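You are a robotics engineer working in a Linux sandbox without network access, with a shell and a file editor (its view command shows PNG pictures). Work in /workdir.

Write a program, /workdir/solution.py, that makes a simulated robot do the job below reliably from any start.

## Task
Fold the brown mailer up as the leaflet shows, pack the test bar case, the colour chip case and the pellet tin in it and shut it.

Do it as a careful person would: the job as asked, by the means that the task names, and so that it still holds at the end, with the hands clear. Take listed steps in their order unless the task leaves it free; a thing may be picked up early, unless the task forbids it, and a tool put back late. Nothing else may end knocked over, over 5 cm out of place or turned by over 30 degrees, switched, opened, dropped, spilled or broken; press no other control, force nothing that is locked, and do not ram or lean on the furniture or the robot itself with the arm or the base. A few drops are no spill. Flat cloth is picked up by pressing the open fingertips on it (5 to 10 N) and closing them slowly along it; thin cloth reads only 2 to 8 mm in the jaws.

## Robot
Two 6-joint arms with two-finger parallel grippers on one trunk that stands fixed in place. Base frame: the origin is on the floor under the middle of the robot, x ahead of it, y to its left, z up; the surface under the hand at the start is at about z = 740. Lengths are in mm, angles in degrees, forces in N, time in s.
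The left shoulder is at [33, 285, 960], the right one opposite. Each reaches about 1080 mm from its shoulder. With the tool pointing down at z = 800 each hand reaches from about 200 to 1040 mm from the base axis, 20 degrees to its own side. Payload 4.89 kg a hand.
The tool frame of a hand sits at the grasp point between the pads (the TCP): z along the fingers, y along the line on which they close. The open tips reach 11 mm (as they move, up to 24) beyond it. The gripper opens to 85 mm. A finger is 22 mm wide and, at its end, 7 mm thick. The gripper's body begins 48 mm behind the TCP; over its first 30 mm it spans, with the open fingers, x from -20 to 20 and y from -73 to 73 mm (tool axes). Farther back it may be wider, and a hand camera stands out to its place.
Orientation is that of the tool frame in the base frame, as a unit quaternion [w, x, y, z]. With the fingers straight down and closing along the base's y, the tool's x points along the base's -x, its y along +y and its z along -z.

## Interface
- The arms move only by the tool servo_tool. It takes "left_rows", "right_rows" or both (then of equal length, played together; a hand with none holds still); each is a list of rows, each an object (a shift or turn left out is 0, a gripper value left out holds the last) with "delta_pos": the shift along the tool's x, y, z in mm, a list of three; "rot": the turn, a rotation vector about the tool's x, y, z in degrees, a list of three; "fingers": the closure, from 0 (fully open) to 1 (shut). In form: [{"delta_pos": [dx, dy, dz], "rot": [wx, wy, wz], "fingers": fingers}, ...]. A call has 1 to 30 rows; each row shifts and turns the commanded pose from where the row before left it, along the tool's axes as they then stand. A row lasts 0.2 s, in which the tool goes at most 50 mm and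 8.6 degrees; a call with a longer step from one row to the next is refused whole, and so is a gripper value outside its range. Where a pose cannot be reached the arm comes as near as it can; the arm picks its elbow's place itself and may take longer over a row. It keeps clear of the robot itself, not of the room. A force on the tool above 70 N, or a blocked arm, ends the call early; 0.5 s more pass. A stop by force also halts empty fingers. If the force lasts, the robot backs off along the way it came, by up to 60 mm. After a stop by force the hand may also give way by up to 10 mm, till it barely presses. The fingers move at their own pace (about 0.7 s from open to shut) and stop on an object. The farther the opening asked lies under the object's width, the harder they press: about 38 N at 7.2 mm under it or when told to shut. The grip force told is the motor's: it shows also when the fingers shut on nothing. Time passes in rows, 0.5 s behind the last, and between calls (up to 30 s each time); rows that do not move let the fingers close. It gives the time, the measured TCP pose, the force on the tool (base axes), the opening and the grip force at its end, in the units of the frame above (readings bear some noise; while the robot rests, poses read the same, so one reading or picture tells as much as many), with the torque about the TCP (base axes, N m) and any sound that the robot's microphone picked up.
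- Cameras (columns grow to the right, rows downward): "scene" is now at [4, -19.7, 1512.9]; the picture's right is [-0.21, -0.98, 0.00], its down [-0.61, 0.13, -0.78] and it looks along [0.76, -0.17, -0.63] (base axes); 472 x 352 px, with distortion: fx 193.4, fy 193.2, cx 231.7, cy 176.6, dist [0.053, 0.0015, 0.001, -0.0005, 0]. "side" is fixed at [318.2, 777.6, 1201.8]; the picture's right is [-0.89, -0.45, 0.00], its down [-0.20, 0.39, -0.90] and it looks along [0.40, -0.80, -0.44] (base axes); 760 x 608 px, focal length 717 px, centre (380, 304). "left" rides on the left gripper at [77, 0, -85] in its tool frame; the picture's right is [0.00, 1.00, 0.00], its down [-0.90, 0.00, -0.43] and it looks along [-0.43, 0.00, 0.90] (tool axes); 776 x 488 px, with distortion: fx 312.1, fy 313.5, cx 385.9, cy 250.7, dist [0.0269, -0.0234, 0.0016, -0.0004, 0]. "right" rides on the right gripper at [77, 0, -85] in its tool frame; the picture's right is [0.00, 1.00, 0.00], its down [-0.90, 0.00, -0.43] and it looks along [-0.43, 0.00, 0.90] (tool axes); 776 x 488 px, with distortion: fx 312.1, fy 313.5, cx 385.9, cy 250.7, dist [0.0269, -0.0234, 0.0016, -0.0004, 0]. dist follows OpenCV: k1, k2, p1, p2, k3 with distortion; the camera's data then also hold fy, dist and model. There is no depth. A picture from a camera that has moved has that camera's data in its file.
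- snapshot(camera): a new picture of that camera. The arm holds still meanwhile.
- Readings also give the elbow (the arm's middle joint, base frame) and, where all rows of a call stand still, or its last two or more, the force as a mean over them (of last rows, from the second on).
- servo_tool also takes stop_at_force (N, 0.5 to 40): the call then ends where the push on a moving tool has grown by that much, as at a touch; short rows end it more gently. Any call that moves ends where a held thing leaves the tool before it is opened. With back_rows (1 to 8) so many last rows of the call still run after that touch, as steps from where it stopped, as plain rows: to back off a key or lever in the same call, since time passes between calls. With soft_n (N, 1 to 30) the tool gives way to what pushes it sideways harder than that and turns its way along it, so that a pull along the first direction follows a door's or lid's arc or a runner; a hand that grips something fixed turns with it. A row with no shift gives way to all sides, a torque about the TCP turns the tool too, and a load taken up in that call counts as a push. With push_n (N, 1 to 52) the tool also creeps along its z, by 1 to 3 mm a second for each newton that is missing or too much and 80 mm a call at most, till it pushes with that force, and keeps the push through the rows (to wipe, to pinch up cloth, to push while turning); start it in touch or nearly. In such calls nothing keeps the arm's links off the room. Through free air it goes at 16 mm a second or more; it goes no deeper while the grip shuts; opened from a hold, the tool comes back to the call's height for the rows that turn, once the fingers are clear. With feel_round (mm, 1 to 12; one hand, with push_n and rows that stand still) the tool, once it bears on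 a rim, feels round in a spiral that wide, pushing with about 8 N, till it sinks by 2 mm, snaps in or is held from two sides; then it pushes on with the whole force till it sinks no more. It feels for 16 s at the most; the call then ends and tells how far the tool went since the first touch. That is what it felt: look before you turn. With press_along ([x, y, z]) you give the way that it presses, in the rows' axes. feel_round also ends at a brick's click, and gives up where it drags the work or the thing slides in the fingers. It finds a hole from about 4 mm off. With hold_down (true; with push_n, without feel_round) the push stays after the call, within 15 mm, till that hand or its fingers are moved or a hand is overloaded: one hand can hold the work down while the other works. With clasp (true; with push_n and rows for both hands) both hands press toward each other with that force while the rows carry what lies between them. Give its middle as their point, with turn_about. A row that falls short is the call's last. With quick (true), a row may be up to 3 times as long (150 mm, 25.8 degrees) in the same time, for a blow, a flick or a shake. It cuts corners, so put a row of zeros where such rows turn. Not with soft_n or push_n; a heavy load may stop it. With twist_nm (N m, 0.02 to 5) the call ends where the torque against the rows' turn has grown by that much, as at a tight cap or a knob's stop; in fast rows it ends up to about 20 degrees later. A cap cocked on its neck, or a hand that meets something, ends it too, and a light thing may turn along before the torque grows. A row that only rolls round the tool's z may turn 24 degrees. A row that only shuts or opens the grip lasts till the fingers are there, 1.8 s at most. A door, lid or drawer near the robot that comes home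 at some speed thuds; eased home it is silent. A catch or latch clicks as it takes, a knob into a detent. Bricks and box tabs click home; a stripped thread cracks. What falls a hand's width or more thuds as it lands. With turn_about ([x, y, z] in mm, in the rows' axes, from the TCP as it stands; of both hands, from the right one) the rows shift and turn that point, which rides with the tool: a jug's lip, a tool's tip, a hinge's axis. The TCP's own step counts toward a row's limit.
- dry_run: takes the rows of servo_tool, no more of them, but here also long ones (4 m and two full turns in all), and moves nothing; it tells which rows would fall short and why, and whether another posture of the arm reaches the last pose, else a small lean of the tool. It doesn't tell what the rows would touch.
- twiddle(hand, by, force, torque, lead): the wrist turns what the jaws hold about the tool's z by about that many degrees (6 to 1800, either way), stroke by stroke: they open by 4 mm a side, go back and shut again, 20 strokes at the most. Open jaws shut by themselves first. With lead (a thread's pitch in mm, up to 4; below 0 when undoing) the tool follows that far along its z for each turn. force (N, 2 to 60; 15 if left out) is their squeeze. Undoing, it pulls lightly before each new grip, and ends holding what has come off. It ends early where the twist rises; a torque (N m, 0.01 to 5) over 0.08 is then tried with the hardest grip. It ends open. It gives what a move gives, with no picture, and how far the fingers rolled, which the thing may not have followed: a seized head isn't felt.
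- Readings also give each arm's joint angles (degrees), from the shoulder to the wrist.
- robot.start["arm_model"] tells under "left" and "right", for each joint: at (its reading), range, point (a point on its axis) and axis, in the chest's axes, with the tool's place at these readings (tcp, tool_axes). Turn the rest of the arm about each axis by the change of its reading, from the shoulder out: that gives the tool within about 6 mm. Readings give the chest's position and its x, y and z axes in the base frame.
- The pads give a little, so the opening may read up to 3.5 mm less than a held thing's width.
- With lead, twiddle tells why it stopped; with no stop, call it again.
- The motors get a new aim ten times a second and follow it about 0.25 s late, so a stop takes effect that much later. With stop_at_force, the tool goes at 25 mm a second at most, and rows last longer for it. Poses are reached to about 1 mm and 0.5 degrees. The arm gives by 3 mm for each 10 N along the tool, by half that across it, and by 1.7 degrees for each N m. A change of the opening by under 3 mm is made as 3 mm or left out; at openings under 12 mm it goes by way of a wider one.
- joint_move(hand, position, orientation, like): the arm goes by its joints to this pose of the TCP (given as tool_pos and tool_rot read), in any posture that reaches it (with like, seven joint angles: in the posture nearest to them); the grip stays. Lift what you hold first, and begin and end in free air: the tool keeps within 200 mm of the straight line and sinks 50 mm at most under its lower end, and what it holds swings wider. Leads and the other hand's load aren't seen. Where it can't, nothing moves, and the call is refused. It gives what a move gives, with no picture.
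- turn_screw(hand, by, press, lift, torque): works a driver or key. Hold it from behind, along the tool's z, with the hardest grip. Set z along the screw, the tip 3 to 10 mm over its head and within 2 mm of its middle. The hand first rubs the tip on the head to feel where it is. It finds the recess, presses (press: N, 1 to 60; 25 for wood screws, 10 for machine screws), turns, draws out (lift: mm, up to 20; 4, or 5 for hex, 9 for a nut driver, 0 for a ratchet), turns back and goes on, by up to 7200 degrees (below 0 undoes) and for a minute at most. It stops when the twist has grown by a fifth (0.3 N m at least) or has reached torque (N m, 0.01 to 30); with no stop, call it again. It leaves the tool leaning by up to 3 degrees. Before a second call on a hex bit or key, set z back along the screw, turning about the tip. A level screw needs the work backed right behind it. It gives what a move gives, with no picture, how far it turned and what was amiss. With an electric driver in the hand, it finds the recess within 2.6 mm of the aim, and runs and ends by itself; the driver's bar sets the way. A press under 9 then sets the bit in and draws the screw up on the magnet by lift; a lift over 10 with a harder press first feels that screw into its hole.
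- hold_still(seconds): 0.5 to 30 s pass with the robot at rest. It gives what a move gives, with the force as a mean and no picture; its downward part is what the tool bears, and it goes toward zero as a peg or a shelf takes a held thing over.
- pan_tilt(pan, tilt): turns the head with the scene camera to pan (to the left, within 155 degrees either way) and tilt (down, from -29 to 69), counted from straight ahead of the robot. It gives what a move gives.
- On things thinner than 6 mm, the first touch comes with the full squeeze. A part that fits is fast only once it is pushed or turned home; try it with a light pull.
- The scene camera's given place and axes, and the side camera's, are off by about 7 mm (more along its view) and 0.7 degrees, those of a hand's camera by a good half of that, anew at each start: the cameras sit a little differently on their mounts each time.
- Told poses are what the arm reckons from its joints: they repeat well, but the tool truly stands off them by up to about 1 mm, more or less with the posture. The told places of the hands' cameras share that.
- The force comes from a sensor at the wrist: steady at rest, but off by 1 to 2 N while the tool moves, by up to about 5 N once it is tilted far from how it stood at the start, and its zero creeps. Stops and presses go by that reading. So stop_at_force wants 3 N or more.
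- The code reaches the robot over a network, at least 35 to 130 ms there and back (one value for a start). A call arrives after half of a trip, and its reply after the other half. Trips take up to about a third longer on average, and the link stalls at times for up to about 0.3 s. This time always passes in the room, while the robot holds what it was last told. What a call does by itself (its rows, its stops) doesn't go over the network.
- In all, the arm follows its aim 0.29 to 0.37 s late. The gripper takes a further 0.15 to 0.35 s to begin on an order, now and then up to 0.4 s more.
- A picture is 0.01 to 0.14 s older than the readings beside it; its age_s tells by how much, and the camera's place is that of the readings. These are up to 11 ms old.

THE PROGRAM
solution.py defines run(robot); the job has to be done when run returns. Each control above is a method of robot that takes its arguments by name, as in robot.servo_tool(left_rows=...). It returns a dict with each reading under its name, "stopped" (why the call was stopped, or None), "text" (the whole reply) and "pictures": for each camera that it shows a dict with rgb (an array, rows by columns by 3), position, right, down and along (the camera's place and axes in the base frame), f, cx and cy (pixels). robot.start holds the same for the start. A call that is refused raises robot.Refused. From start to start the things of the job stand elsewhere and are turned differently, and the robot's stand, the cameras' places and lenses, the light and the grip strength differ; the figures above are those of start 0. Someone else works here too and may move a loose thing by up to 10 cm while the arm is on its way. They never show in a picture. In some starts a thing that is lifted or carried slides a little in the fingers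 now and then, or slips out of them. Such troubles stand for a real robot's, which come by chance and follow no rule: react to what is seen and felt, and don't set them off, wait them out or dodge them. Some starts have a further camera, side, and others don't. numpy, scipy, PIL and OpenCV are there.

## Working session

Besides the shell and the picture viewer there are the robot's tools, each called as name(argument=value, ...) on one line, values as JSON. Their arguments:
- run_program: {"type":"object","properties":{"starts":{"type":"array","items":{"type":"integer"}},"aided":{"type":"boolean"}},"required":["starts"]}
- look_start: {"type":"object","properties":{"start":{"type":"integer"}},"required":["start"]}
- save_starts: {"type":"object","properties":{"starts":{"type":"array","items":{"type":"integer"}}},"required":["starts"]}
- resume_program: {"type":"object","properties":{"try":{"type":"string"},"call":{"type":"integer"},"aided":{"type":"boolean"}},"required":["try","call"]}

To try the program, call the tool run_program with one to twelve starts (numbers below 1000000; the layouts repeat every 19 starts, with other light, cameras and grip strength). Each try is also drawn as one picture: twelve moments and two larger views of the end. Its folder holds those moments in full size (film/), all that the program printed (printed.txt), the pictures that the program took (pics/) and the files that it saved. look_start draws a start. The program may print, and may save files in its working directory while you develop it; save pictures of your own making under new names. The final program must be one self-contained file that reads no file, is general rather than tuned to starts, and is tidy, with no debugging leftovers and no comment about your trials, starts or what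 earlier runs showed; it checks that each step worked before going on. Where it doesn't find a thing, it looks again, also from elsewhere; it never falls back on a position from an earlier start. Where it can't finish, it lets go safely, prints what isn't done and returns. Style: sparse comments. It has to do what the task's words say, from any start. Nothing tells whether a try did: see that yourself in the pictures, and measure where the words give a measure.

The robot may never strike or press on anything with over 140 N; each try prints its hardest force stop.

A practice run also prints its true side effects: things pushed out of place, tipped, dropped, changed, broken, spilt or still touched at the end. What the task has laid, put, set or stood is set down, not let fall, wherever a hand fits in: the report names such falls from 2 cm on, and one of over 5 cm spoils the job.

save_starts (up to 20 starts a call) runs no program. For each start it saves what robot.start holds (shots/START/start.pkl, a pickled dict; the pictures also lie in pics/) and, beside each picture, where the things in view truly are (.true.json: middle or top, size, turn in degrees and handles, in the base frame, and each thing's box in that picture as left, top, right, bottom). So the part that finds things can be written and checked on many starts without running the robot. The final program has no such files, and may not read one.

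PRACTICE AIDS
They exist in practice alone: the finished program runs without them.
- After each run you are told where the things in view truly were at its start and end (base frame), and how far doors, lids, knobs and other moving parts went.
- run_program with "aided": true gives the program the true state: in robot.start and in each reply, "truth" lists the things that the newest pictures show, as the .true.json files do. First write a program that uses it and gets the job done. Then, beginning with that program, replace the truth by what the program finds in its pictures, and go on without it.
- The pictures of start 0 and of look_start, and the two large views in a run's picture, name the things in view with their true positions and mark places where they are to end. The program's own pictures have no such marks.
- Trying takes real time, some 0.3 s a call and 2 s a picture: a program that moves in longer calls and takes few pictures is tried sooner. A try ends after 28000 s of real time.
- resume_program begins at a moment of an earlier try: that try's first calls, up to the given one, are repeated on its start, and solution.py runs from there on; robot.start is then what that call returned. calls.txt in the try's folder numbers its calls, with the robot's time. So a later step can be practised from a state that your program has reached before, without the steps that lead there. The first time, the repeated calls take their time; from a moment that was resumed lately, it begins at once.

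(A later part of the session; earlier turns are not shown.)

```bash
cd /workdir && cat dev/see.py
```

```text
def mirrored(half):
    return half + [(-u, v) for u, v in reversed(half)]


def blank():
    """The flat mailer: for each panel its parent, a point and the axis of its crease, and its outline."""
    panels = {
        'base': (None, None, None, mirrored([(98.3, -56.5), (98.3, 56.5)])),
        'front': ('base', -56.5 * Y, -X, mirrored([(7, -111), (12, -119.7), (95.5, -119.7), (95.5, -56.5)])),
        'back': ('base', 56.5 * Y, X, mirrored([(95.5, 56.5), (95.5, 119.6)])),
        'lid': ('back', 119.6 * Y, X, mirrored([(87.5, 119.6), (87.5, 229)])),
        'tuck': ('lid', 229 * Y, X, mirrored([(82.4, 229), (82.4, 266), (79, 277), (72, 283.5), (62, 286.6)]))}
    ear = [(95, 60), (144, 60), (147.8, 65), (147.8, 102), (123, 115.7), (95, 117.5)]
    wing = [(87, 121.5), (101, 126), (114, 134), (126, 146.5), (141.3, 168.5), (141.3, 204.3), (87, 223)]
    inner = [(168.2, 53.7), (229.8, 51), (229.8, 41), (232, 39), (232, 21), (229.8, 19)]
    for side in SIDES:
        hand = hand_of(side)
        for name, parent, crease, outline in (
                ('front ear', 'front', 95, [(u, -v) for u, v in ear]),
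                ('back ear', 'back', 95, ear),
                ('wall', 'base', 98.3, [(98.3, -58), (161.3, -58), (161.3, 58), (98.3, 58)]),
                ('top', hand + ' wall', 161.3, [(161.3, -54), (168.2, -54), (168.2, 54), (161.3, 54)]),
                ('inner', hand + ' top', 168.2, inner + [(u, -v) for u, v in reversed(inner)]),
                ('wing', 'lid', 87, wing)):
            panels[f'{hand} {name}'] = parent, side * crease * X, -side * Y, [(side * u, v) for u, v in outline]
    return panels


PANELS = blank()
BAR, CHIPS, TIN = 'test bar case', 'colour chip case', 'pellet tin'
SIZES = {BAR: (92, 44, 18), CHIPS: (78, 50, 17), TIN: (52, 52, 18)}
MIDDLE = vec(0, 47, 0)
Thing = namedtuple('Thing', 'place yaw sure')
MOUNTS = {hand: [f'{hand} camera {i}' for i in range(6)] for hand in HANDS}


def edge_marks(outline):
    """Points along an outline, each with its outward normal."""
    corners = np.array(outline, float)
    turn = np.sign(cv2.contourArea(corners.astype(np.float32), True))
    marks = []
    for a, b in zip(corners, np.roll(corners, -1, 0)):
        length, d = np.linalg.norm(b - a), unit(b - a)
        if length > 15:
            marks += [(*(a + d * t), turn * d[1], -turn * d[0]) for t in span(4, length - 4, 5)]
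    return np.array(marks)


MARKS = {name: edge_marks(panel[3]) for name, panel in PANELS.items()}


def placed(state):
    """Axes and origin of each panel in the base frame."""
    frames = {}
    for name, (parent, point, axis, _) in PANELS.items():
        if parent is None:
            frames[name] = rot(Z, state['yaw']), vec(state['x'], state['y'], state['z'] + CARD / 2)
        else:
            (R, t), D = frames[parent], rot(axis, state[name])
            frames[name] = R @ D, t + R @ (point - D @ point)
    return frames


def sample(image, px):
    px = px.astype(np.float32)
    return cv2.remap(np.float32(image), px[..., 0], px[..., 1], cv2.INTER_LINEAR)


def grid(middle, half_x, half_y, step, z):
    x, y = (m + np.arange(-half, half, step) for m, half in zip(middle, (half_x, half_y)))
    return np.stack(np.broadcast_arrays(x[None], y[:, None], z), -1).astype(float)


class Picture:
    def __init__(self, camera, data):
        self.camera, self.data, self.rgb = camera, data, data['rgb'].astype(np.float32)
        self.position = vec(*data['position'])
        self.axes = np.array([data['right'], data['down'], data['along']], float).T
        self.free = np.ones(self.rgb.shape[:2], bool)
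        if camera in HANDS:
            self.free[int(data['cy']) + 55:] = False

    def balance(self, white):
        """Sorts the pixels into card and table, given the table's colour."""
        self.colour = self.rgb / np.float32(white)
        r, g, b = cv2.split(cv2.GaussianBlur(self.colour, (0, 0), 0.8))
        self.light = (r + g + b) / 3 + 1e-3
        self.warmth = self.colour[..., 0] - self.colour[..., 2]
        self.card = (r - b > 0.27 * self.light) & (r - g > 0.15 * self.light) & (self.light > 0.1) & self.free
        self.table = (abs(r - b) < 0.2 * self.light) & (abs(r - g) < 0.12 * self.light) & (self.light > 0.5) & self.free

    def brightest(self, state):
        """The colour of the table top, which is the lightest large thing in a wide view."""
        px = self.project(grid((760, 0), 200, 480, 10, state['z']), state)
        rgb = sample(self.rgb, px)[sample(self.free, px) > 0.9]
        low, high = np.percentile(rgb[:, 2], (55, 85))
        return np.median(rgb[(rgb[:, 2] >= low) & (rgb[:, 2] <= high)], 0)

    def eye(self, state):
        if self.camera not in MOUNTS:
            return self.position, self.axes
        fix = vec(*(state[k] for k in MOUNTS[self.camera]))
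        return self.position + self.axes @ fix[:3], self.axes @ cv2.Rodrigues(np.radians(fix[3:]))[0]

    def project(self, points, state):
        position, axes = self.eye(state)
        p, data = (points - position) @ axes, self.data
        depth = np.maximum(p[..., 2], 1e-3)
        x, y = np.clip(p[..., 0] / depth, -1.8, 1.8), np.clip(p[..., 1] / depth, -1.4, 1.4)
        k1, k2, p1, p2, k3 = data.get('dist', [0] * 5)
        r2 = np.minimum(x * x + y * y, 2.6)
        grow = 1 + r2 * (k1 + r2 * (k2 + r2 * k3))
        x, y = x * grow + 2 * p1 * x * y + p2 * (r2 + 2 * x * x), y * grow + 2 * p2 * x * y + p1 * (r2 + 2 * y * y)
        return np.stack([data['f'] * x + data['cx'], data.get('fy', data['f']) * y + data['cy']], -1)

    def face(self, frame, flat):
        """Points on the side of a panel that this camera sees."""
        R, t = frame
        return np.asarray(flat) @ R[:, :2].T + t + R[:, 2] * np.sign((self.position - t) @ R[:, 2]) * CARD / 2

    def silhouette(self, state, frames):
        mask = np.zeros(self.free.shape, np.uint8)
        for name, panel in PANELS.items():
            px = self.project(self.face(frames[name], panel[3]), state)
            cv2.fillPoly(mask, [np.round(px * 8).astype(np.int32)], 1, shift=3)
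        return mask

    def edges(self, state, frames, within):
        """Finds the card's edge near each mark on the outline: marks, their normals and the edge's offset."""
        mask = self.silhouette(state, frames).astype(np.float32)
        steps = np.arange(-within - 5, within + 5.1, 0.5)
        found, tried = {}, 0
        for name, marks in MARKS.items():
            at = lambda flat: self.project(self.face(frames[name], flat), state)
            px, along = at(marks[:, :2]), at(marks[:, :2] + marks[:, [3, 2]] * (-1, 1))
            normal = (along - px)[:, ::-1] * (1, -1)
            normal /= np.linalg.norm(normal, axis=1, keepdims=True) + 1e-9
            normal *= np.sign(((at(marks[:, :2] + marks[:, 2:]) - px) * normal).sum(1))[:, None]
            line = lambda image, d: sample(image, px[:, None] + normal[:, None] * d[:, None])
            outer = (line(mask, vec(2, 4, 7)).max(1) < 0.5) & (line(mask, vec(-2, -4)).min(1) > 0.5)
            outer &= line(self.free, vec(-5, 5)).min(1) > 0.9
            if not outer.any():
                continue
            card, table, warmth = (line(image, steps) for image in (self.card, self.table, self.warmth))
            fall = np.maximum(warmth[:, :-2] - warmth[:, 2:], 0)
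            rows = []
            for i in np.flatnonzero(outer):
                ends = [k for k in np.flatnonzero((card[i, :-1] >= 0.5) & (card[i, 1:] < 0.5))
                        if 9 < k < len(steps) - 10 and card[i, k - 5] > 0.5 and table[i, k + 9] > 0.5]
                tried += card[i].mean() > 0.9 or table[i].max() > 0.5
                if ends:
                    k = min(ends, key=lambda k: abs(steps[k]))
                    weight = fall[i, k - 6:k + 4] ** 2 + 1e-9
                    offset = weight @ steps[k - 5:k + 5] / weight.sum()
                    rows.append((*marks[i, :2], *normal[i], px[i] @ normal[i] + offset))
            if rows:
                found[name] = np.array(rows)
        return found, tried


def settle(state, errors, loose, scale, rounds=3):
    """Robust least squares over the loose entries of a state; loose maps each to its guess and spread."""
    keys = list(loose)
    guess, spread = np.array([loose[k] for k in keys], float).T
    for _ in range(rounds):
        e = errors(state)
        J = np.array([(errors({**state, k: state[k] + 0.02}) - e) / 0.02 for k in keys]).T
        weight = 0.3 / (1 + (e / scale) ** 2)
        off = (vec(*(state[k] for k in keys)) - guess) / spread ** 2
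        step = np.linalg.solve(J.T @ (J * weight[:, None]) + np.diag(spread ** -2), J.T @ (e * weight) + off)
        state = {**state, **{k: state[k] - d for k, d in zip(keys, step)}}
    return state


def fit(pictures, state, spreads, searches=(12, 6, 3, 2)):
    """Lays the mailer's outline on the pictures; gives the state and the share of the outline that was met."""
    loose = {k: (state[k], s) for k, s in spreads.items()}
    for within in searches:
        frames = placed(state)
        edges = [picture.edges(state, frames, within) for picture in pictures]

        def errors(state):
            frames = placed(state)
            return np.concatenate([(picture.project(picture.face(frames[name], rows[:, :2]), state) * rows[:, 2:4]).sum(1)
                                   - rows[:, 4] for picture, (found, _) in zip(pictures, edges) for name, rows in found.items()])
        if sum(len(rows) for found, _ in edges for rows in found.values()) < 20:
            return state, 0.0
        state = settle(state, errors, loose, within / 4)
    return state, np.count_nonzero(abs(errors(state)) < 1.2) / sum(tried for _, tried in edges)


def misfit(pictures, state):
    """The number of pixels that speak against a state, less those that speak for it."""
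    frames = placed(state)
    masks = [(picture, picture.silhouette(state, frames).view(bool)) for picture in pictures]
    return sum(np.count_nonzero(mask & picture.table) - np.count_nonzero(mask & picture.card) for picture, mask in masks)


def scan(pictures, state, key):
    """Tries angles for one crease and keeps the best; a change has to pay."""
    cost = lambda angle: misfit(pictures, {**state, key: angle}) + 8 * abs(angle - state[key])
    return {**state, key: min([state[key], *range(-45, 126, 5)], key=cost)}


def find_edge(picture, state):
    """How far ahead the table begins."""
    points = grid((600, 0), 330, 420, 3, state['z'])
    top = sample(picture.table | picture.card & (picture.light > 0.45), picture.project(points, state)) > 0.5
    top = cv2.morphologyEx(np.uint8(top), cv2.MORPH_OPEN, np.ones((1, 15), np.uint8))
    return float(np.median(points[0, top.argmax(1), 0]))


def middle_of(state):
    return vec(state['x'], state['y'], state['z']) + rot(Z, state['yaw']) @ MIDDLE


def laid(state, middle, yaw):
    """The state with the blank's middle at another place."""
    x, y, _ = middle - rot(Z, yaw) @ MIDDLE
    return {**state, 'x': x, 'y': y, 'yaw': yaw}


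def hunt(pictures, state, turns=(0,)):
    """Searches for a mailer that is not where it was thought to be, setting out from each of the turns."""
    def rated(middle, yaw):
        trial = laid(state, middle, yaw)
        return misfit(pictures, trial), yaw, middle

    def descend(turn):
        best = rated(middle_of(state), state['yaw'] + turn)
        for size in (48, 24, 12, 5):
            for _ in range(6):
                cost, yaw, middle = best
                around = [rated(middle + d * shift, yaw + d * spin) for d in (-size, size) for shift, spin in ((X, 0), (Y, 0), (0, 0.25))]
                best = min(best, *around, key=lambda trial: trial[0])
                if best[0] == cost:
                    break
        return best
    _, yaw, middle = min(map(descend, turns), key=lambda trial: trial[0])
    return laid(state, middle, wrap(yaw))


def find_blank(picture, state):
    """The place of the flat mailer, roughly, or None."""
    points = grid((740, 0), 420, 520, 4, state['z'])
    card = sample(picture.card & (picture.light > 0.4), picture.project(points, state)) > 0.5
    count, labels, stats, _ = cv2.connectedComponentsWithStats(np.uint8(card))
    if count < 2 or stats[1:, 4].max() * 16 < 40000:
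        return None
    return hunt([picture], laid(state, points[labels == 1 + stats[1:, 4].argmax()].mean(0), 0), range(0, 360, 20))


def find_case(picture, state, name, points):
    length, width, height = SIZES[name]
    r, g, b = cv2.split(cv2.GaussianBlur(picture.colour, (0, 0), 0.6))
    tint = np.minimum(b - g, b - r) if name == BAR else np.minimum(g - r, g - b)
    painted = (tint > (0.3 if name == BAR else 0.17) * picture.light) & (picture.light > 0.1)
    step = points[0, 1, 0] - points[0, 0, 0]
    shadows = []
    for z in (1, height - 1):
        mask = np.uint8(sample(painted, picture.project(points + z * Z, state)) > 0.5)
        count, labels = cv2.connectedComponents(cv2.dilate(mask, np.ones((int(18 / step),) * 2, np.uint8)))
        if count < 2:
            return None
        largest = 1 + np.bincount(labels[mask > 0], minlength=count)[1:].argmax()
        hull = cv2.convexHull(cv2.findNonZero(mask * (labels == largest)))
        shadows.append(cv2.fillConvexPoly(np.zeros_like(mask), hull, 1) > 0)
    # What the case covers both at its foot and at its top is its footprint.
    inside = points[shadows[0] & shadows[1]][:, :2]
    if len(inside) * step ** 2 < 0.4 * length * width:
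        return None
    (x, y), (a, b), turn = cv2.minAreaRect(np.float32(inside))
    error = max(abs(max(a, b) + step - length), abs(min(a, b) + step - width))
    return Thing(vec(x, y, state['z']), turn if a > b else turn + 90, error < 7)


def find_tin(picture, state, points):
    """The bare lid mirrors the room, so the tin is known by a faint circle round a white label with a coloured band."""
    step = points[0, 1, 0] - points[0, 0, 0]
    length, _, height = SIZES[TIN]
    px = picture.project(points + height * Z, state)
    blur = lambda image, mm: cv2.GaussianBlur(image, (0, 0), mm / step)
    mean = lambda image, weights: cv2.filter2D(image, -1, weights / np.abs(weights).sum())
    colour = blur(sample(picture.colour, px), 0.8)
    light = colour.mean(2) + 0.05
    layers = np.log(light), np.ptp(colour, axis=2) / light
    n = int(length / 2 / step) + 3
    y, x = np.mgrid[-n:n + 1, -n:n + 1] * step
    disc = np.hypot(x, y) < length / 2 - 2
    spreads = [np.sqrt(mean(layer ** 2, disc) - mean(layer, disc) ** 2 + 0.05 ** 2) for layer in layers]

    def label(turn):
        c, s = cs(turn)
        along, across = abs(x * c + y * s), y * c - x * s
        paper = (along < 20) & (abs(across) < 13.7)
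        band = paper & (across > 8.7)
        text = (along < 9) & (abs(across - 2.5) < 4.5) | (along < 16) & (abs(across + 7.5) < 2.5)
        wanted = [disc * (w - w[disc].mean()) / w[disc].std() / disc.sum() for w in (0.6 * paper - 0.7 * band - 0.7 * text, 1.0 * band)]
        return np.prod([np.maximum(cv2.filter2D(layer, -1, w), 0) / s for layer, w, s in zip(layers, wanted, spreads)], 0)
    down, across = np.gradient(layers[0], step)
    strength = blur(across ** 2 + down ** 2, 1.2) + 0.02 ** 2
    ring, angle = np.exp(-(np.hypot(x, y) - length / 2) ** 2), 2 * np.arctan2(y, x)
    rim = (mean(blur(across ** 2 - down ** 2, 1.2) / strength, ring * np.cos(angle))
           + mean(blur(2 * across * down, 1.2) / strength, ring * np.sin(angle)))
    score = np.max([label(turn) for turn in range(0, 360, 10)], 0) * rim
    score *= (mean(layers[1], disc) < 0.22) & (mean(sample(picture.free, px), disc) > 0.99)
    best = np.unravel_index(score.argmax(), score.shape)
    return Thing(points[best], None, True) if score[best] > 0.32 else None


def find_thing(picture, state, name, points):
    return find_tin(picture, state, points) if name == TIN else find_case(picture, state, name, points)


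def find_spots(picture, state, points):
    """Rough places of the things to pack: the bluest spot, the greenest, and a grey one that is darker than the table."""
    step = points[0, 1, 0] - points[0, 0, 0]
    disc = lambda mm: cv2.getStructuringElement(cv2.MORPH_ELLIPSE, (2 * round(mm / step / 2) + 1,) * 2)
    mean = lambda image, mm: cv2.filter2D(np.float32(image), -1, disc(mm) / disc(mm).sum(), borderType=cv2.BORDER_REPLICATE)
    px = picture.project(points + 12 * Z, state)
    seen = sample(picture.free, px) > 0.99
    colour, light = sample(picture.colour, px), sample(picture.light, px)
    r, g, b = cv2.split(mean(colour, 80) / (mean(light, 80)[..., None] + 0.05))
    card = cv2.dilate(np.uint8(sample(picture.card, px) > 0.5), disc(10)) > 0
    dark = np.clip(1 - light / (cv2.morphologyEx(light, cv2.MORPH_CLOSE, disc(90)) + 1e-3), 0, 0.4) * ~card
    blue, green = 2 * np.minimum(b - g, b - r), 4 * np.minimum(g - r, g - b)
    grey = 3 * (mean(dark, 60) - mean(dark, 130)) - 3 * np.maximum(np.maximum(blue, green) - 0.03, 0)
    grey -= 10 * mean(light < 0.25, 100) + (mean(light, 130) < 0.55)
    spots = {}
    for name, score in ((BAR, blue), (CHIPS, green), (TIN, grey)):
        best = np.unravel_index((score * seen).argmax(), score.shape)
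        if score[best] > 0.1:
            spots[name] = points[best]
    return spots


class Eyes:
    """Knows where the mailer is, how far each crease is bent and how the hands' cameras truly sit."""

    def __init__(self, robot):
        self.robot, self.whites = robot, {}
        self.state = dict.fromkeys([*PANELS, *MOUNTS['left'], *MOUNTS['right'], 'x', 'y', 'yaw'], 0.0)
        self.state['z'] = 740.0

    def take(self, camera):
        picture = Picture(camera, self.robot.snapshot(camera=camera)['pictures'][camera])
        if camera not in self.whites:
            self.whites[camera] = picture.brightest(self.state)
        picture.balance(self.whites[camera])
        return picture

    def calibrate(self, pictures):
        spreads = {'x': 20, 'y': 20, 'yaw': 10}
        state, _ = fit(pictures, hunt(pictures[:2], self.state, (-15, 0, 15)), spreads, (16, 8))
        for keys in MOUNTS.values():
            spreads.update(zip(keys, (3, 3, 7, 0.4, 0.4, 0.4)))
        state, share = fit(pictures, state, spreads, (12, 6, 3, 2, 2))
        if share < 0.65:
            raise Trouble('the mailer was not made out')
        self.state = state

    def track(self, pictures, expected):
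        """Measures the mailer anew and tells whether that worked."""
        guess = {**self.state, **expected}
        spreads = {'x': 5, 'y': 5, 'yaw': 3, **{k: 6 for k in PANELS if k in expected or abs(guess[k]) > 3}}

        def refine(state):
            for key in expected:
                state = scan(pictures, state, key)
            return fit(pictures, state, spreads)
        state, share = refine(guess)
        if share < 0.7:
            state, share = max((state, share), refine(hunt(pictures, guess, range(-50, 51, 25))), key=lambda result: result[1])
        if share > 0.4:
            self.state = state
        return share > 0.4
```

```bash
cd /workdir && sed -n 285,420p dev/job.py; cat dev/dbg.py; cat B LS L LC
```

```text
    def route(self, x):
        """Places and turns of the blank's middle on its way to lying straight with its floor at x."""
        start, yaw = self.middle(), self.state['yaw']
        goal = vec(x + MIDDLE[1], 0, start[2])
        steps = max(2, int(np.linalg.norm(goal - start) / 15))
        return ([(place, yaw) for place in np.linspace(start, goal, steps)]
                + [(goal, yaw + turn) for turn in span(0, wrap(-90 - yaw), 4)])

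    def stations(self):
        """Where the floor has to lie to raise the front wall off the table, and where the lid is within reach."""
        far = max(545, self.edge + 147)
        return far, min(far, 630)

    def room(self, place):
        """How far a place is from all that the blank will cover."""
        far, near = self.stations()
        poses = self.route(far) + [(vec(near + MIDDLE[1], 0, place[2]), -90)]
        outline = np.concatenate([marks[:, :2] for marks in MARKS.values()]) - MIDDLE[:2]
        return min(np.linalg.norm(outline - ((place - middle) @ rot(Z, yaw))[:2], axis=1).min() for middle, yaw in poses)

    def in_the_way(self, name, place, margin):
        stretch = np.linalg.norm(place[:2] - ARM_BASES[self.side_for(place)])
        return self.room(place) < np.hypot(*SIZES[name][:2]) / 2 + margin or stretch > 930 - margin

    def parking(self, name, place):
        side, view = self.side_for(place), self.table_view
        spots = grid((self.edge + 210, -side * 400), 131, 121, 20, place[2]).reshape(-1, 3)
        for spot in sorted(spots, key=lambda spot: np.linalg.norm(spot - place)):
            patch = grid(spot - self.bias, 70, 70, 10, spot[2])
            empty = (sample(view.table, view.project(patch, self.state)) > 0.5) | (np.linalg.norm(patch - place, axis=-1) < 70)
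            apart = all(np.linalg.norm(spot - other) > 140 for key, other in self.places.items() if key != name)
            if apart and empty.mean() > 0.9 and not self.in_the_way(name, spot, 90):
                return spot
        raise Trouble(f'no free place for the {name}')

    def put_aside(self, name, attempt):
        thing = self.seek(name)
        if self.in_the_way(name, thing.place, 75):
            shift = self.local(self.parking(name, thing.place)) - self.local(thing.place)
            side = self.pick(name, thing)
            p, R = self.arms.at(hand_of(side))
            self.carry(name, side, [(p + 24 * Z, R, None), (p + shift + 24 * Z, R, None), (p + shift + 8 * Z, R, None)])
            self.set_down(side, 8, 16)
            self.arms.shift(hand_of(side), 150 * Z)
            self.places[name] = thing.place + self.arms.axes @ shift
            thing = self.seek(name)
        return not self.in_the_way(name, thing.place, 75)

    def slide(self, x):
        """Slides the blank along its route as far as one hold of two fingertips allows."""
        route = self.route(x)[:16]
        spots = [spot for name, spot in PRESS_SPOTS if abs(self.state[name]) < 5]
        tracks = [np.array([middle + rot(Z, yaw) @ (spot - MIDDLE) for middle, yaw in route]) for spot in spots]

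        def merit(pair):
            good = pair[0][:, 1] - pair[1][:, 1] > 190
            for side, track in zip(SIDES, pair):
                good &= (track[:, 0] > max(self.edge + 30, 410)) & (np.linalg.norm(track[:, :2] - ARM_BASES[side], axis=1) < 875)
            apart = np.linalg.norm(pair[0][0] - pair[1][0])
            return int(np.cumprod(good).sum()) * (apart > 290), apart
        pair = max(((a, b) for a in tracks for b in tracks), key=merit)
        count = merit(pair)[0]
        if count < 2:
            raise Trouble('no hold for sliding the mailer')

        def ways(steps, height):
            return {hand_of(side): [tip(self.local(track[i]) + height * Z, lean(side * X, 8)) for i in steps]
                    for side, track in zip(SIDES, pair)}
        self.arms.move(ways([0], 160))
        self.arms.move(ways([0], 14))
        self.arms.move(ways([0], -2), step=4, rest=1)
        self.arms.move(ways(range(count), -2), step=8, rest=1)
        self.arms.move(ways([count - 1], 14), step=5)
        self.arms.move(ways([count - 1], 220))
        # The fingertips creep on the card, so it follows them only in part.
        self.eyes.state = laid(self.state, *(0.25 * a + 0.75 * b for a, b in zip(route[0], route[count - 1])))
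        self.set_frame()
        self.look()

    def lay_straight(self, x, attempt):
        self.let_go()
        if not attempt:
            self.look()
        for _ in range(12):
            if abs(self.state['x'] - x) < 7 and abs(self.state['y']) < 25 and abs(wrap(self.state['yaw'] + 90)) < 3:
                return True
            self.slide(x)


class Folding(Handling):
    """The steps of the leaflet. Card springs back, so each crease is bent well past its angle and held there."""

    def floor_at(self, side, p, R, out):
        """Lowers one fingertip onto the table at p; gives its height there."""
        hand = hand_of(side)
        self.go(side, pad(p + 50 * Z, R, out), pad(p + 6 * Z, R, out))
        if not self.arms.feel(hand, -12 * Z):
            raise Trouble('the table was not felt')
        height = (self.arms.at(hand)[0] - pad(p, R, out)[0])[2] - 0.4
        if height > 3.5:
            raise Trouble('the finger came down on something')
        return height

    def preload(self, side, at, out, force):
        """Pushes on the card's edge until friction will lift it; gives the depth that it took."""
        hand = hand_of(side)
        self.go(side, at(-6), step=2, rest=2)
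        zero, depth = self.arms.force(hand), 1.0
        for _ in range(6):
            self.go(side, at(depth), step=2, rest=2)
            missing = force - (self.arms.force(hand) - zero) @ out
            if missing < 0.15 * force:
                return depth
            depth += min(missing / 3, 3.5)
        raise Trouble('the edge of the card was not felt')

    def get_under(self, side, *way):
        if self.go(side, *way, step=4, stop_at_force=7):
            raise Trouble('the finger did not get under the card')

    def front_wall(self, attempt):
        self.hold(-1, (15, 34, CARD), lean(-X, 33, -X), 50, drag=-3 * Y)
        self.worked = ['front', *ears('front')]
        R, z0 = lean(-Y, 6, X), 0

        def at(depth, angle=0, u=25, behind=0):
            c, s = cs(angle)
            return pad(vec(u, -56.5 - (63 - depth) * c - behind * s, z0 + (63 - depth) * s - behind * c), R, -Y)
        self.go(1, home(1), pad(vec(200, -128, 150), R, -Y))
        if self.state['front'] < 15:
            z0 = self.floor_at(1, vec(25, -128, 0), R, -Y)
            depth = self.preload(1, at, -Y, 15 + 2 * attempt)
            self.go(1, *(at(depth, a) for a in span(2, 36, 2)), rest=4)
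            self.go(1, *(at(depth * a / 36, a) for a in span(33, 18, 3)), at(-3, 16), at(-12, 16))
        else:
            self.go(1, at(-40, 30, 50))

import time, pickle
np.set_printoptions(precision=1, suppress=True, linewidth=220)
_log=open('log.txt','w'); _print=print
def print(*a): _print(*a,file=_log,flush=True)
TH={}; SPY=[None]
class Spy:
    def __init__(s,r,n=0): s.r=r; s.start=r.start; s.Refused=r.Refused; s.n=n; s.last=r.start; SPY[0]=s; s.t=r.start.get('time',0)
    def __getattr__(s,k):
        def f(**kw):
            o=getattr(s.r,k)(**kw); s.n+=1; s.last=o; s.t=o.get('time',s.t)
            if k=='snapshot': TH.update({t['name'].replace('brown mailer ',''):{**t,'n':s.n} for t in o.get('truth',[])})
            if o.get('stopped') and 'as much as was asked' not in o['stopped']: print('  !! STOP',s.n,o['stopped'][:110])
            if o.get('heard'): print('  SOUND',s.n,o['heard'])
            if k!='snapshot' and 'left_ft_force' in o:
                print('   c',s.n,k[:5],f"t={s.t:.0f}",*(f"{h[0]}:{JOB[0].arms.local((vec(*o[h+'_tool_pos']),np.eye(3)))[0]} F={JOB[0].arms.axes.T@vec(*o[h+'_ft_force'])} o={o[h+'_opening']}" for h in HANDS if h+'_rows' in kw or k!='servo_tool'),'touch' if o.get('stopped') else '',
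                      *(f"{TN[n]}={t['now']:.0f}" for n,t in ((t['name'].replace('brown mailer ',''),t) for t in o.get('truth',[])) if n in TN and TN[n] in JOB[0].worked))
            return o
        return f
JOB=[None]
TN={'front wall':'front','back wall':'back','lid':'lid','tuck flap':'tuck'}
for h in HANDS: TN.update({f'{h} front ear':f'{h} front ear',f'{h} back ear':f'{h} back ear',f'{h} outer wall':f'{h} wall',f'{h} wall top':f'{h} top',f'{h} inner wall':f'{h} inner',f'{h} lid wing':f'{h} wing'})
def ab(n): return ''.join(w[0] for w in n.split()).upper()+('g' if 'wing' in n else '') if ' ' in n else n
def report(tag,st,share,keys):
    m=TH.get('brown mailer'); tr={TN[n]:t['now'] for n,t in TH.items() if n in TN and t['n']>SPY[0].n-2}
    o=f"  {tag} #{SPY[0].n} q={share:.2f} at={vec(st['x'],st['y'],st['yaw'])}"
    if m and m['n']>SPY[0].n-2: o+=f" err={vec(st['x']-m['centre'][0],st['y']-m['centre'][1],wrap(st['yaw']-m['yaw']))}"
    o+=' '+' '.join(f"{ab(k)}={st[k]:.0f}"+(f"/{tr[k]:.0f}" if k in tr else '') for k in PANELS if k in keys or abs(st[k]-tr.get(k,st[k]))>4)
    print(o)
def hook(cls,name,after):
    old=getattr(cls,name)
    def f(s,*a,**k):
        r=old(s,*a,**k); after(s,r,*a); return r
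    setattr(cls,name,f)
def _tracked(s,r,P,e):
    report('look' if r else 'LOST',s.state,max(SHARES),e); SHARES.clear(); LOOKS.append((SPY[0].n,[p.camera for p in P],e,dict(s.state),{n:t for n,t in TH.items() if t['n']>SPY[0].n-2},dict(s.whites))); pickle.dump(LOOKS,open('looks.pkl','wb'))
LOOKS=[]; SHARES=[]
_fit=fit
def fit(P,st,spreads,*a):
    r=_fit(P,st,spreads,*a)
    if not a: SHARES.append(r[1])
    return r
hook(Eyes,'track',_tracked)
hook(Eyes,'calibrate',lambda s,r,P:(report('cal',s.state,1,()),print('  z',s.state['z'],*(vec(*(s.state[k] for k in MOUNTS[h])) for h in HANDS))))
def _thing(s,r,name,*a):
    t=TH.get(name)
    print('  see',SPY[0].n,name[:4],r and (s.local(r.place)[:2],r.sure),r and t and ((r.place-t['centre'])[:2],r.yaw is not None and round(wrap(r.yaw-t['yaw'],180),1),t['centre'][2],t['tilt']))
hook(Handling,'close_look',_thing)
hook(Handling,'note_spots',lambda s,r,p:print('  spots edge',round(s.edge),{k[:4]:((v-TH[k]['centre'])[:2] if k in TH else v[:2]) for k,v in s.places.items()}))
_achieve=Bench.achieve
SKIP=[None]
def achieve(s,what,*a,**k):
    if SKIP[0] and SKIP[0]!=what: return
    SKIP[0]=None
    print('STEP',what,'call',SPY[0].n,f't={SPY[0].t:.0f}')
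    d={k:v for k,v in vars(s).items() if k not in('arms','eyes','table_view')}
    SAVED[what]=pickle.dumps((SPY[0].n,d,s.eyes.state,s.eyes.whites,s.arms.aim,s.arms.origin,s.arms.axes)); pickle.dump(SAVED,open('saved.pkl','wb'))
    if what==globals().get('UNTIL'): raise SystemExit
    return _achieve(s,what,*a,**k)
SAVED={}
Bench.achieve=achieve
_init=Bench.__init__
def init(s,robot):
    _init(s,robot); JOB[0]=s
    if 'RESUME' in globals():
        n,d,s.eyes.state,s.eyes.whites,s.arms.aim,s.arms.origin,s.arms.axes=pickle.loads(RESUME[1]); vars(s).update(d); SKIP[0]=RESUME[0]; SPY[0].n=n
Bench.__init__=init
_run=run
def run(robot):
    t=time.time()
    try: _run(Spy(robot))
    except SystemExit: pass
    print('END',f't={SPY[0].t:.0f} real={time.time()-t:.0f}')
#!/usr/bin/env python3
# ./B [final] [until=STEP] [from=RUN:STEP]
import sys,pickle,ast
src=''.join(open(f'/workdir/dev/{f}.py').read() for f in ('core','see','job'))
if 'final' not in sys.argv:
    src+=open('/workdir/dev/dbg.py').read()
    for a in sys.argv[1:]:
        k,v=a.split('=',1)
        if k=='until': src+=f'UNTIL={v!r}\n'
        if k=='from':
            r,w,*as_=v.split(':'); S=pickle.load(open(f'/workdir/runs/{r}/saved.pkl','rb')); w=[x for x in S if w in x][0]
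            src+=f'RESUME={(as_[0] if as_ else w,S[w])!r}\n'; print(w,'call',pickle.loads(S[w])[0])
        if k=='with': src+=open(f'/workdir/dev/{v}.py').read()
ast.parse(src); open('/workdir/solution.py','w').write(src)
#!/usr/bin/env python3
# ./LS [run prefix]: only what is unusual
import sys,glob,re,os
P=sys.argv[1] if len(sys.argv)>1 else sorted(os.listdir('/workdir/runs'))[-1].split('_')[0]
for D in sorted(glob.glob(f'/workdir/runs/{P}*')):
    print('==',os.path.basename(D)); step=''; qs=[]
    for l in open(D+'/log.txt'):
        l=l.rstrip()
        if l.startswith('STEP'): step=l; continue
        if l.startswith(('   c ','  z ','  spots','  cal')) or 'click, click' in l: continue
        if l.startswith('  see'):
            m=re.search(r'\) \(array\(\[ *(\S+) *, *(\S+) *\]',l)
            if m and max(abs(float(m[1])),abs(float(m[2])))<3.5 and 'np.False_' not in l: continue
        if l.startswith('  look'):
            q=float(re.search(r'q=(\S+)',l)[1]); qs.append(q); m=re.search(r'err=\[(.*?)\]',l)
            big=m and max(abs(float(x)) for x in m[1].split())>2.1
            off=any(abs(float(a)-float(b))>7 and not k.endswith('E') for k,a,b in re.findall(r'(\w+)=(-?\d+)/(-?\d+)',l))
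            if q>=0.6 and not big and not off: continue
        if 'left the tool' in l and 'tuck' in step: continue
        if step: print(step); step=''
        print(l[:150].replace('array','').replace('np.',''))
    os.system(f'grep -A14 Traceback {D}/printed.txt | tail -5')
os.system('date')
#!/bin/bash
# ./L [run prefix]: short logs
P=${1:-$(ls /workdir/runs | tail -1 | cut -d_ -f1)}
for D in /workdir/runs/${P}*; do echo "== $(basename $D)"; grep -v "^   c " $D/log.txt | cut -c1-170; grep -A12 Traceback $D/printed.txt | tail -4; done; date
#!/bin/bash
# ./LC run from to : calls in a range, short
awk -v a=$2 -v b=$3 '{n=-1; if ($1=="c") n=$2; if (n>=a) on=1; if (n>b) exit; if (on) print}' /workdir/runs/$1/log.txt | sed 's/ servo//; s/left /l./g; s/right /r./g; s/  */ /g' | cut -c1-${4:-150}
```

```bash
cd /workdir && ./L 041 | tail -60; ./LC 041_start12 260 330 200; ls runs/041_start12 runs/041_start12/film
```

```text
== 041_start12
STEP raise the back wall call 185 t=361
  look #193 q=0.77 at=[634.3  -1.  -90.8] err=[0.3 1.  0.2] 
  look #204 q=0.65 at=[632.3  -0.7 -90.6] err=[-1.7  0.3  0.4] front=88/82 back=90/92 lid=7/6 LBE=-30/-21 RBE=-23
STEP lean the lid back from the floor call 204 t=429
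  look #209 q=0.62 at=[633.7  -0.5 -90.8] err=[-0.3  0.5  0.2] front=88/82 back=79/79 lid=6/6 LBE=-30/-21
STEP fold the right ears in call 209 t=444
  look #217 q=0.64 at=[634.   -0.7 -90.8] err=[-1.   1.3  0.2] front=88/82 LBE=-30/-21
  look #226 q=0.69 at=[635.2  -1.1 -90.9] err=[-0.8  0.9  0.1] LBE=-30/-21 RFE=87/90 RBE=87/86
STEP fold the left ears in call 226 t=502
  look #234 q=0.87 at=[635.2  -0.2 -91.3] err=[-0.8  1.8 -0.3] 
  look #243 q=0.84 at=[636.9   0.2 -91. ] err=[-0.1  1.2 -0. ] LFE=87/87 LBE=87/86
STEP lean the lid back from the side walls call 243 t=561
  look #248 q=0.86 at=[637.3   0.4 -90.9] err=[0.3 1.4 0.1] back=74/74 lid=6/6
STEP raise the left wall call 248 t=574
  look #263 q=0.75 at=[638.1   0.5 -91.1] err=[ 0.1  1.5 -0.1] LW=44/45 LT=-3 LI=22
STEP raise the right wall call 263 t=611
  look #271 q=0.68 at=[637.5  -0.8 -91.1] err=[-0.5  1.2 -0.1] LT=-3/1
  look #286 q=0.71 at=[638.8  -1.3 -90.9] err=[-0.2  0.7  0.1] RW=45 RT=-0 RI=20
STEP lock the right inner wall call 286 t=670
  !! STOP 293 stopped in row 6 (right hand): the held thing left the tool; the commanded pose is now the measured one
  !! STOP 294 stopped in row 5 (right hand): the held thing left the tool; the commanded pose is now the measured one
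  !! STOP 295 stopped in row 6 (right hand): the held thing left the tool; the commanded pose is now the measured one
  !! STOP 298 stopped in row 3 (right hand): the held thing left the tool; the commanded pose is now the measured one
  !! STOP 301 stopped in row 6 (right hand): the held thing left the tool; the commanded pose is now the measured one
  look #312 q=0.52 at=[639.5  -1.7 -91. ] err=[-0.5  0.3 -0. ] LI=23/19 RBE=82/78 RW=38 RT=90 RI=90
lock the right inner wall: not yet done
  look #318 q=0.63 at=[639.3  -0.9 -91.2] err=[ 0.3  1.1 -0.2] RW=44/40 RT=-19/29 RI=85/43
  look #324 q=0.66 at=[639.6  -1.9 -91.1] err=[-0.4  0.1 -0.1] RW=44 RT=-16 RI=84
  !! STOP 333 stopped in row 3 (right hand): the held thing left the tool; the commanded pose is now the measured one
  !! STOP 338 stopped in row 2 (left hand): the force on the tool passed its limit at 70 N (the readings are from after the 
lock the right inner wall: stopped in row 2 (left hand): the force on the tool passed its limit at 70 N (the readings are from after the stop); the commanded pose is now 
  !! STOP 340 stopped in row 4 (left hand): the force on the tool passed its limit at 76 N (the readings are from after the 
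  look #346 q=0.72 at=[635.  -12.3 -95.9] err=[-0.   0.7  0.1] RW=48/45 RT=-48/18 RI=79/18
  look #352 q=0.71 at=[636.3 -11.8 -95.5] err=[0.3 1.2 0.5] RW=50 RT=-47 RI=77
  !! STOP 357 stopped in row 12 (right hand): the held thing left the tool; the commanded pose is now the measured one
  look #374 q=0.63 at=[637.8 -12.2 -95.6] err=[-0.2  1.8  0.4] LI=24/19 RW=49 RT=90 RI=90
lock the right inner wall: not yet done
  look #380 q=0.69 at=[637.3 -13.2 -95.9] err=[0.3 0.8 0.1] RW=51/50 RT=56/32 RI=89/70
  look #386 q=0.65 at=[637.7 -12.9 -95.7] err=[0.7 1.1 0.3] RW=50 RT=56 RI=89
  !! STOP 395 stopped in row 3 (right hand): the held thing left the tool; the commanded pose is now the measured one
  look #408 q=0.64 at=[639.3 -13.2 -95.9] err=[0.3 1.8 0.1] LI=23/18 RW=48 RT=90 RI=90
lock the right inner wall: not yet done
  look #414 q=0.72 at=[638.9 -14.  -96.1] err=[-0.1  1.  -0.1] RW=50/50 RT=45/32 RI=89/70
  look #420 q=0.69 at=[639.4 -13.8 -96. ] err=[ 0.4  1.2 -0. ] RW=49 RT=45 RI=88
  !! STOP 429 stopped in row 3 (right hand): the held thing left the tool; the commanded pose is now the measured one
  look #442 q=0.59 at=[643.4 -13.8 -94.5] err=[0.4 0.2 0.5] RW=48 RT=90 RI=90
lock the right inner wall: not yet done
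Not done: could not lock the right inner wall; the steps after it are left undone too.
END t=1067 real=1078
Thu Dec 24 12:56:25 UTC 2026
 c 260 t=605 l:[-41.5 0.5 144.6] F=[1.5 0.8 3. ] o=85.2 l.inner=34 l.top=9 l.wall=88
 c 261 t=608 l:[-190.7 0.1 148.2] F=[2.6 1.1 1.9] o=85.2 l.inner=19 l.top=1
 c 262 t=611 l:[-178.5 52.2 288.6] F=[1.6 0.6 1.4] o=84.8 l.wall=45
 look #263 q=0.75 at=[638.1 0.5 -91.1] err=[ 0.1 1.5 -0.1] LW=44/45 LT=-3 LI=22
STEP raise the r.wall call 263 t=611
 c 264 t=614 r:[ 35. -7.3 116.8] F=[-0.3 -1. -0.6] o=0.0 
 c 265 t=616 r:[269.4 -49.1 234.6] F=[-0.5 -0.6 -0.7] o=40.0 
 c 266 t=621 l:[-34.5 -5.1 108.9] F=[ 1.2 0.2 -0.1] o=0.0 
 c 267 t=625 l:[-34.5 -4.6 38.8] F=[0.7 0.4 0. ] o=0.0 
 c 268 t=627 l:[-34.4 -4.6 27.9] F=[1. 0.7 0.7] o=0.0 touch
 c 269 t=630 l:[-34.3 -4.4 27.1] F=[-3.8 -9.3 44.4] o=0.0 
 c 270 t=633 r:[174.6 51.8 288.1] F=[ 0.5 -1. -1. ] o=85.2 
 look #271 q=0.68 at=[637.5 -0.8 -91.1] err=[-0.5 1.2 -0.1] LT=-3/1
 c 272 t=636 r:[270. -50.3 233.8] F=[-0.4 -0.2 -0.2] o=40.5 
 c 273 t=638 r:[197. 0.1 20.5] F=[-0.1 -0.6 -0.2] o=84.8 r.inner=0 r.top=-0 r.wall=0
 c 274 t=640 r:[196.9 -0. 14.2] F=[ 0. -1.2 1.3] o=85.2 touch r.inner=0 r.top=-0 r.wall=0
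 c 275 t=642 r:[195. -0.3 14.3] F=[ 0.3 -0.9 0.6] o=85.2 r.inner=0 r.top=-0 r.wall=0
 c 276 t=644 r:[188.2 -0.2 14.2] F=[ 1.9 -1.1 0.5] o=85.2 r.inner=0 r.top=-0 r.wall=0
 c 277 t=645 r:[187.9 -0.3 14.1] F=[ 6.9 -2.8 1.1] o=85.2 r.inner=0 r.top=-0 r.wall=0
 c 278 t=646 r:[187.8 -0.2 14.1] F=[ 9.3 -2.1 0.8] o=85.2 r.inner=0 r.top=-0 r.wall=0
 c 279 t=652 r:[167.2 -4.5 77.9] F=[ 1.8 -0.7 -0.6] o=85.2 r.inner=36 r.top=9 r.wall=8
 c 280 t=654 r:[238. -4.5 87.4] F=[ 0.1 -0.4 -1.1] o=84.8 r.inner=18 r.top=0
 c 281 t=656 r:[215.5 -0.3 43.5] F=[ 0.4 -0.6 -0.6] o=84.8 r.inner=18 r.top=0 r.wall=0
 c 282 t=658 r:[188.5 -0.1 51.1] F=[ 1.7 -0.9 -1.8] o=85.2 r.inner=20 r.top=2 r.wall=2
 c 283 t=664 r:[ 41.6 -0.6 142.9] F=[ 2.1 -1.5 -0.5] o=85.2 r.inner=33 r.top=9
 c 284 t=666 r:[191.5 -0.2 148.1] F=[ 0.3 -1. -1.6] o=84.8 r.inner=19 r.top=1
 c 285 t=670 r:[177.9 51.4 288.5] F=[ 1. -1. -1.1] o=84.8 
 look #286 q=0.71 at=[638.8 -1.3 -90.9] err=[-0.2 0.7 0.1] RW=45 RT=-0 RI=20
STEP lock the r.inner wall call 286 t=670
 c 287 t=672 r:[270. -50.3 233.7] F=[-0.3 -0.3 0. ] o=40.5 
 c 288 t=674 r:[217. -0.2 68.1] F=[ 0.5 -0.9 -1.1] o=20.5 r.inner=19 r.top=1 r.wall=46
 c 289 t=678 r:[121.2 -0.6 100.9] F=[ 1.5 -0.9 -0.5] o=20.5 r.inner=20 r.top=3 r.wall=88
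 c 290 t=684 r:[91.8 0.2 48.2] F=[ 5. -1.3 9.8] o=51.2 r.wall=81 r.inner=60 r.top=50
 c 291 t=687 r:[96. -0.2 53.7] F=[-2.4 1.3 3.7] o=43.2 r.top=42 r.wall=82 r.inner=71
 c 292 t=694 r:[96.2 -0.2 53.8] F=[-1.5 1. 3.7] o=43.2 r.top=42 r.wall=82 r.inner=71
 !! STOP 293 stopped in row 6 (r.hand): the held thing l.the tool; the commanded pose is now the measured one
 c 293 t=696 r:[95.3 -0.2 50.5] F=[-1. -1. 4.8] o=43.5 touch r.wall=83 r.top=36 r.inner=80
 !! STOP 294 stopped in row 5 (r.hand): the held thing l.the tool; the commanded pose is now the measured one
 c 294 t=698 r:[94.8 -0.3 49.8] F=[-0.9 -0.6 3.9] o=43.5 touch r.wall=83 r.top=37 r.inner=80
 !! STOP 295 stopped in row 6 (r.hand): the held thing l.the tool; the commanded pose is now the measured one
 c 295 t=700 r:[94.6 -0.2 49.4] F=[-1.3 -0.6 3.2] o=43.5 touch r.wall=83 r.top=39 r.inner=78
 c 296 t=702 r:[94.7 0.1 49. ] F=[-2.7 -2.7 11.8] o=44.0 r.wall=83 r.top=40 r.inner=77
 c 297 t=709 r:[94.6 0.2 49.5] F=[-0.2 -1.4 1.9] o=43.5 r.wall=83 r.top=41 r.inner=76
 !! STOP 298 stopped in row 3 (r.hand): the held thing l.the tool; the commanded pose is now the measured one
 c 298 t=710 r:[ 96.1 0.2 115.2] F=[ 0. -0.8 -0.3] o=36.0 touch r.inner=46 r.top=31 r.wall=66
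 c 299 t=711 r:[ 96.1 -0.3 129.7] F=[-0.1 -0.6 -0.9] o=34.0 r.inner=44 r.top=29 r.wall=51
 c 300 t=713 r:[ 95.5 0.1 102.6] F=[2.6 0.4 4.3] o=7.5 r.inner=59 r.top=47 r.wall=43
 !! STOP 301 stopped in row 6 (r.hand): the held thing l.the tool; the commanded pose is now the measured one
 c 301 t=715 r:[92.9 0.2 93.9] F=[ 0.4 -1.3 3.7] o=0.0 touch r.inner=71 r.top=49 r.wall=41
 c 302 t=717 r:[92.3 0.4 92.8] F=[-2.8 -9. 35.3] o=0.0 r.inner=73 r.top=48 r.wall=42
 c 303 t=719 r:[ 95. 0.1 131.3] F=[-0.1 -0.6 -0.7] o=0.0 r.inner=44 r.top=29 r.wall=51
 c 304 t=720 r:[ 95.1 -27.6 100.1] F=[-0.3 -0.7 0.4] o=0.0 r.inner=44 r.top=29 r.wall=48
 c 305 t=723 r:[ 94.4 -23.3 85.4] F=[ 1. 6.4 22.5] o=0.0 r.inner=47 r.top=30 r.wall=40
 c 306 t=724 r:[ 94.6 -28.2 128.9] F=[ 0.2 -0.7 -0.9] o=0.0 r.inner=44 r.top=29 r.wall=40
 c 307 t=725 r:[94.7 24.1 99. ] F=[-0.3 -0.2 0. ] o=0.0 r.inner=44 r.top=29 r.wall=40
 c 308 t=729 r:[94. 23.8 82.8] F=[-0.4 -7.4 19. ] o=0.0 r.inner=44 r.top=29 r.wall=40
 c 309 t=730 r:[ 94.9 24. 129. ] F=[-0.1 -0.1 -0.7] o=0.0 r.inner=43 r.top=29
 c 310 t=731 r:[150.3 -19.5 174. ] F=[-0.1 -0.5 0. ] o=0.0 r.inner=43 r.top=29
 c 311 t=734 r:[176.6 52.9 287.4] F=[ 0.6 -1. -1.3] o=85.2 
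 look #312 q=0.52 at=[639.5 -1.7 -91. ] err=[-0.5 0.3 -0. ] LI=23/19 RBE=82/78 RW=38 RT=90 RI=90
lock the r.inner wall: not yet done
 c 313 t=737 r:[269.2 -50.7 233.4] F=[ 0. -0.1 -0.6] o=40.5 
 c 314 t=740 l:[-36.9 -5.8 116.8] F=[ 0.7 0.9 -0.9] o=0.0 
 c 315 t=742 l:[-269.5 -48.6 234. ] F=[ 0.1 0.5 -0.6] o=40.0 r.inner=43 r.top=29 r.wall=40
 c 316 t=745 l:[-175.5 53. 288.3] F=[1.5 0.5 1.8] o=85.2 r:[177.6 51.8 287.2] F=[ 0.7 -0.8 -1.1] o=85.2 r.inner=43 r.top=29 r.wall=40
 look #318 q=0.63 at=[639.3 -0.9 -91.2] err=[ 0.3 1.1 -0.2] RW=44/40 RT=-19/29 RI=85/43
 c 319 t=752 l:[-34. -4.7 108.1] F=[ 0.9 1.1 -0.2] o=0.0 
 c 320 t=755 l:[-34.2 -3.6 37.9] F=[0.7 0.9 0. ] o=0.0 
 c 321 t=757 l:[-34.1 -3.3 27.8] F=[0.9 1. 0.5] o=0.0 touch
 c 322 t=760 l:[-34. -3.3 27.1] F=[-3.9 -9.6 44.3] o=0.0 
 c 323 t=762 r:[176.1 51.7 288.1] F=[ 0.6 -1.3 -1. ] o=85.2 
 look #324 q=0.66 at=[639.6 -1.9 -91.1] err=[-0.4 0.1 -0.1] RW=44 RT=-16 RI=84
 c 325 t=765 r:[270.4 -50. 232.8] F=[-0.4 -0.7 -0.2] o=39.5 
 c 326 t=768 r:[215.9 -0.5 68.2] F=[ 0.9 -0.7 -1.1] o=19.5 r.top=29 r.inner=43 r.wall=40
 c 327 t=771 r:[120.5 -0.8 101.5] F=[ 1.1 -0.4 -0.3] o=20.0 r.inner=49 r.top=33 r.wall=63
 c 328 t=777 r:[94.5 0.1 45.2] F=[15.5 0.3 2.8] o=54.0 r.wall=91 r.inner=105 r.top=47
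 c 329 t=780 r:[98. -0.2 53.1] F=[7.2 0.7 1.5] o=55.2 r.top=46 r.wall=91 r.inner=111
 c 330 t=787 r:[99.6 0.1 53.4] F=[12.9 -0.3 3.4] o=51.5 r.top=50 r.wall=91 r.inner=113
runs/041_start12:
calls.txt
film
film.png
log.txt
looks.pkl
pics
printed.txt
saved.pkl
solution.py

runs/041_start12/film:
00_291s.png
01_329s.png
02_366s.png
03_438s.png
04_489s.png
05_548s.png
06_611s.png
07_678s.png
08_755s.png
09_885s.png
10_985s.png
11_1067s.png
```

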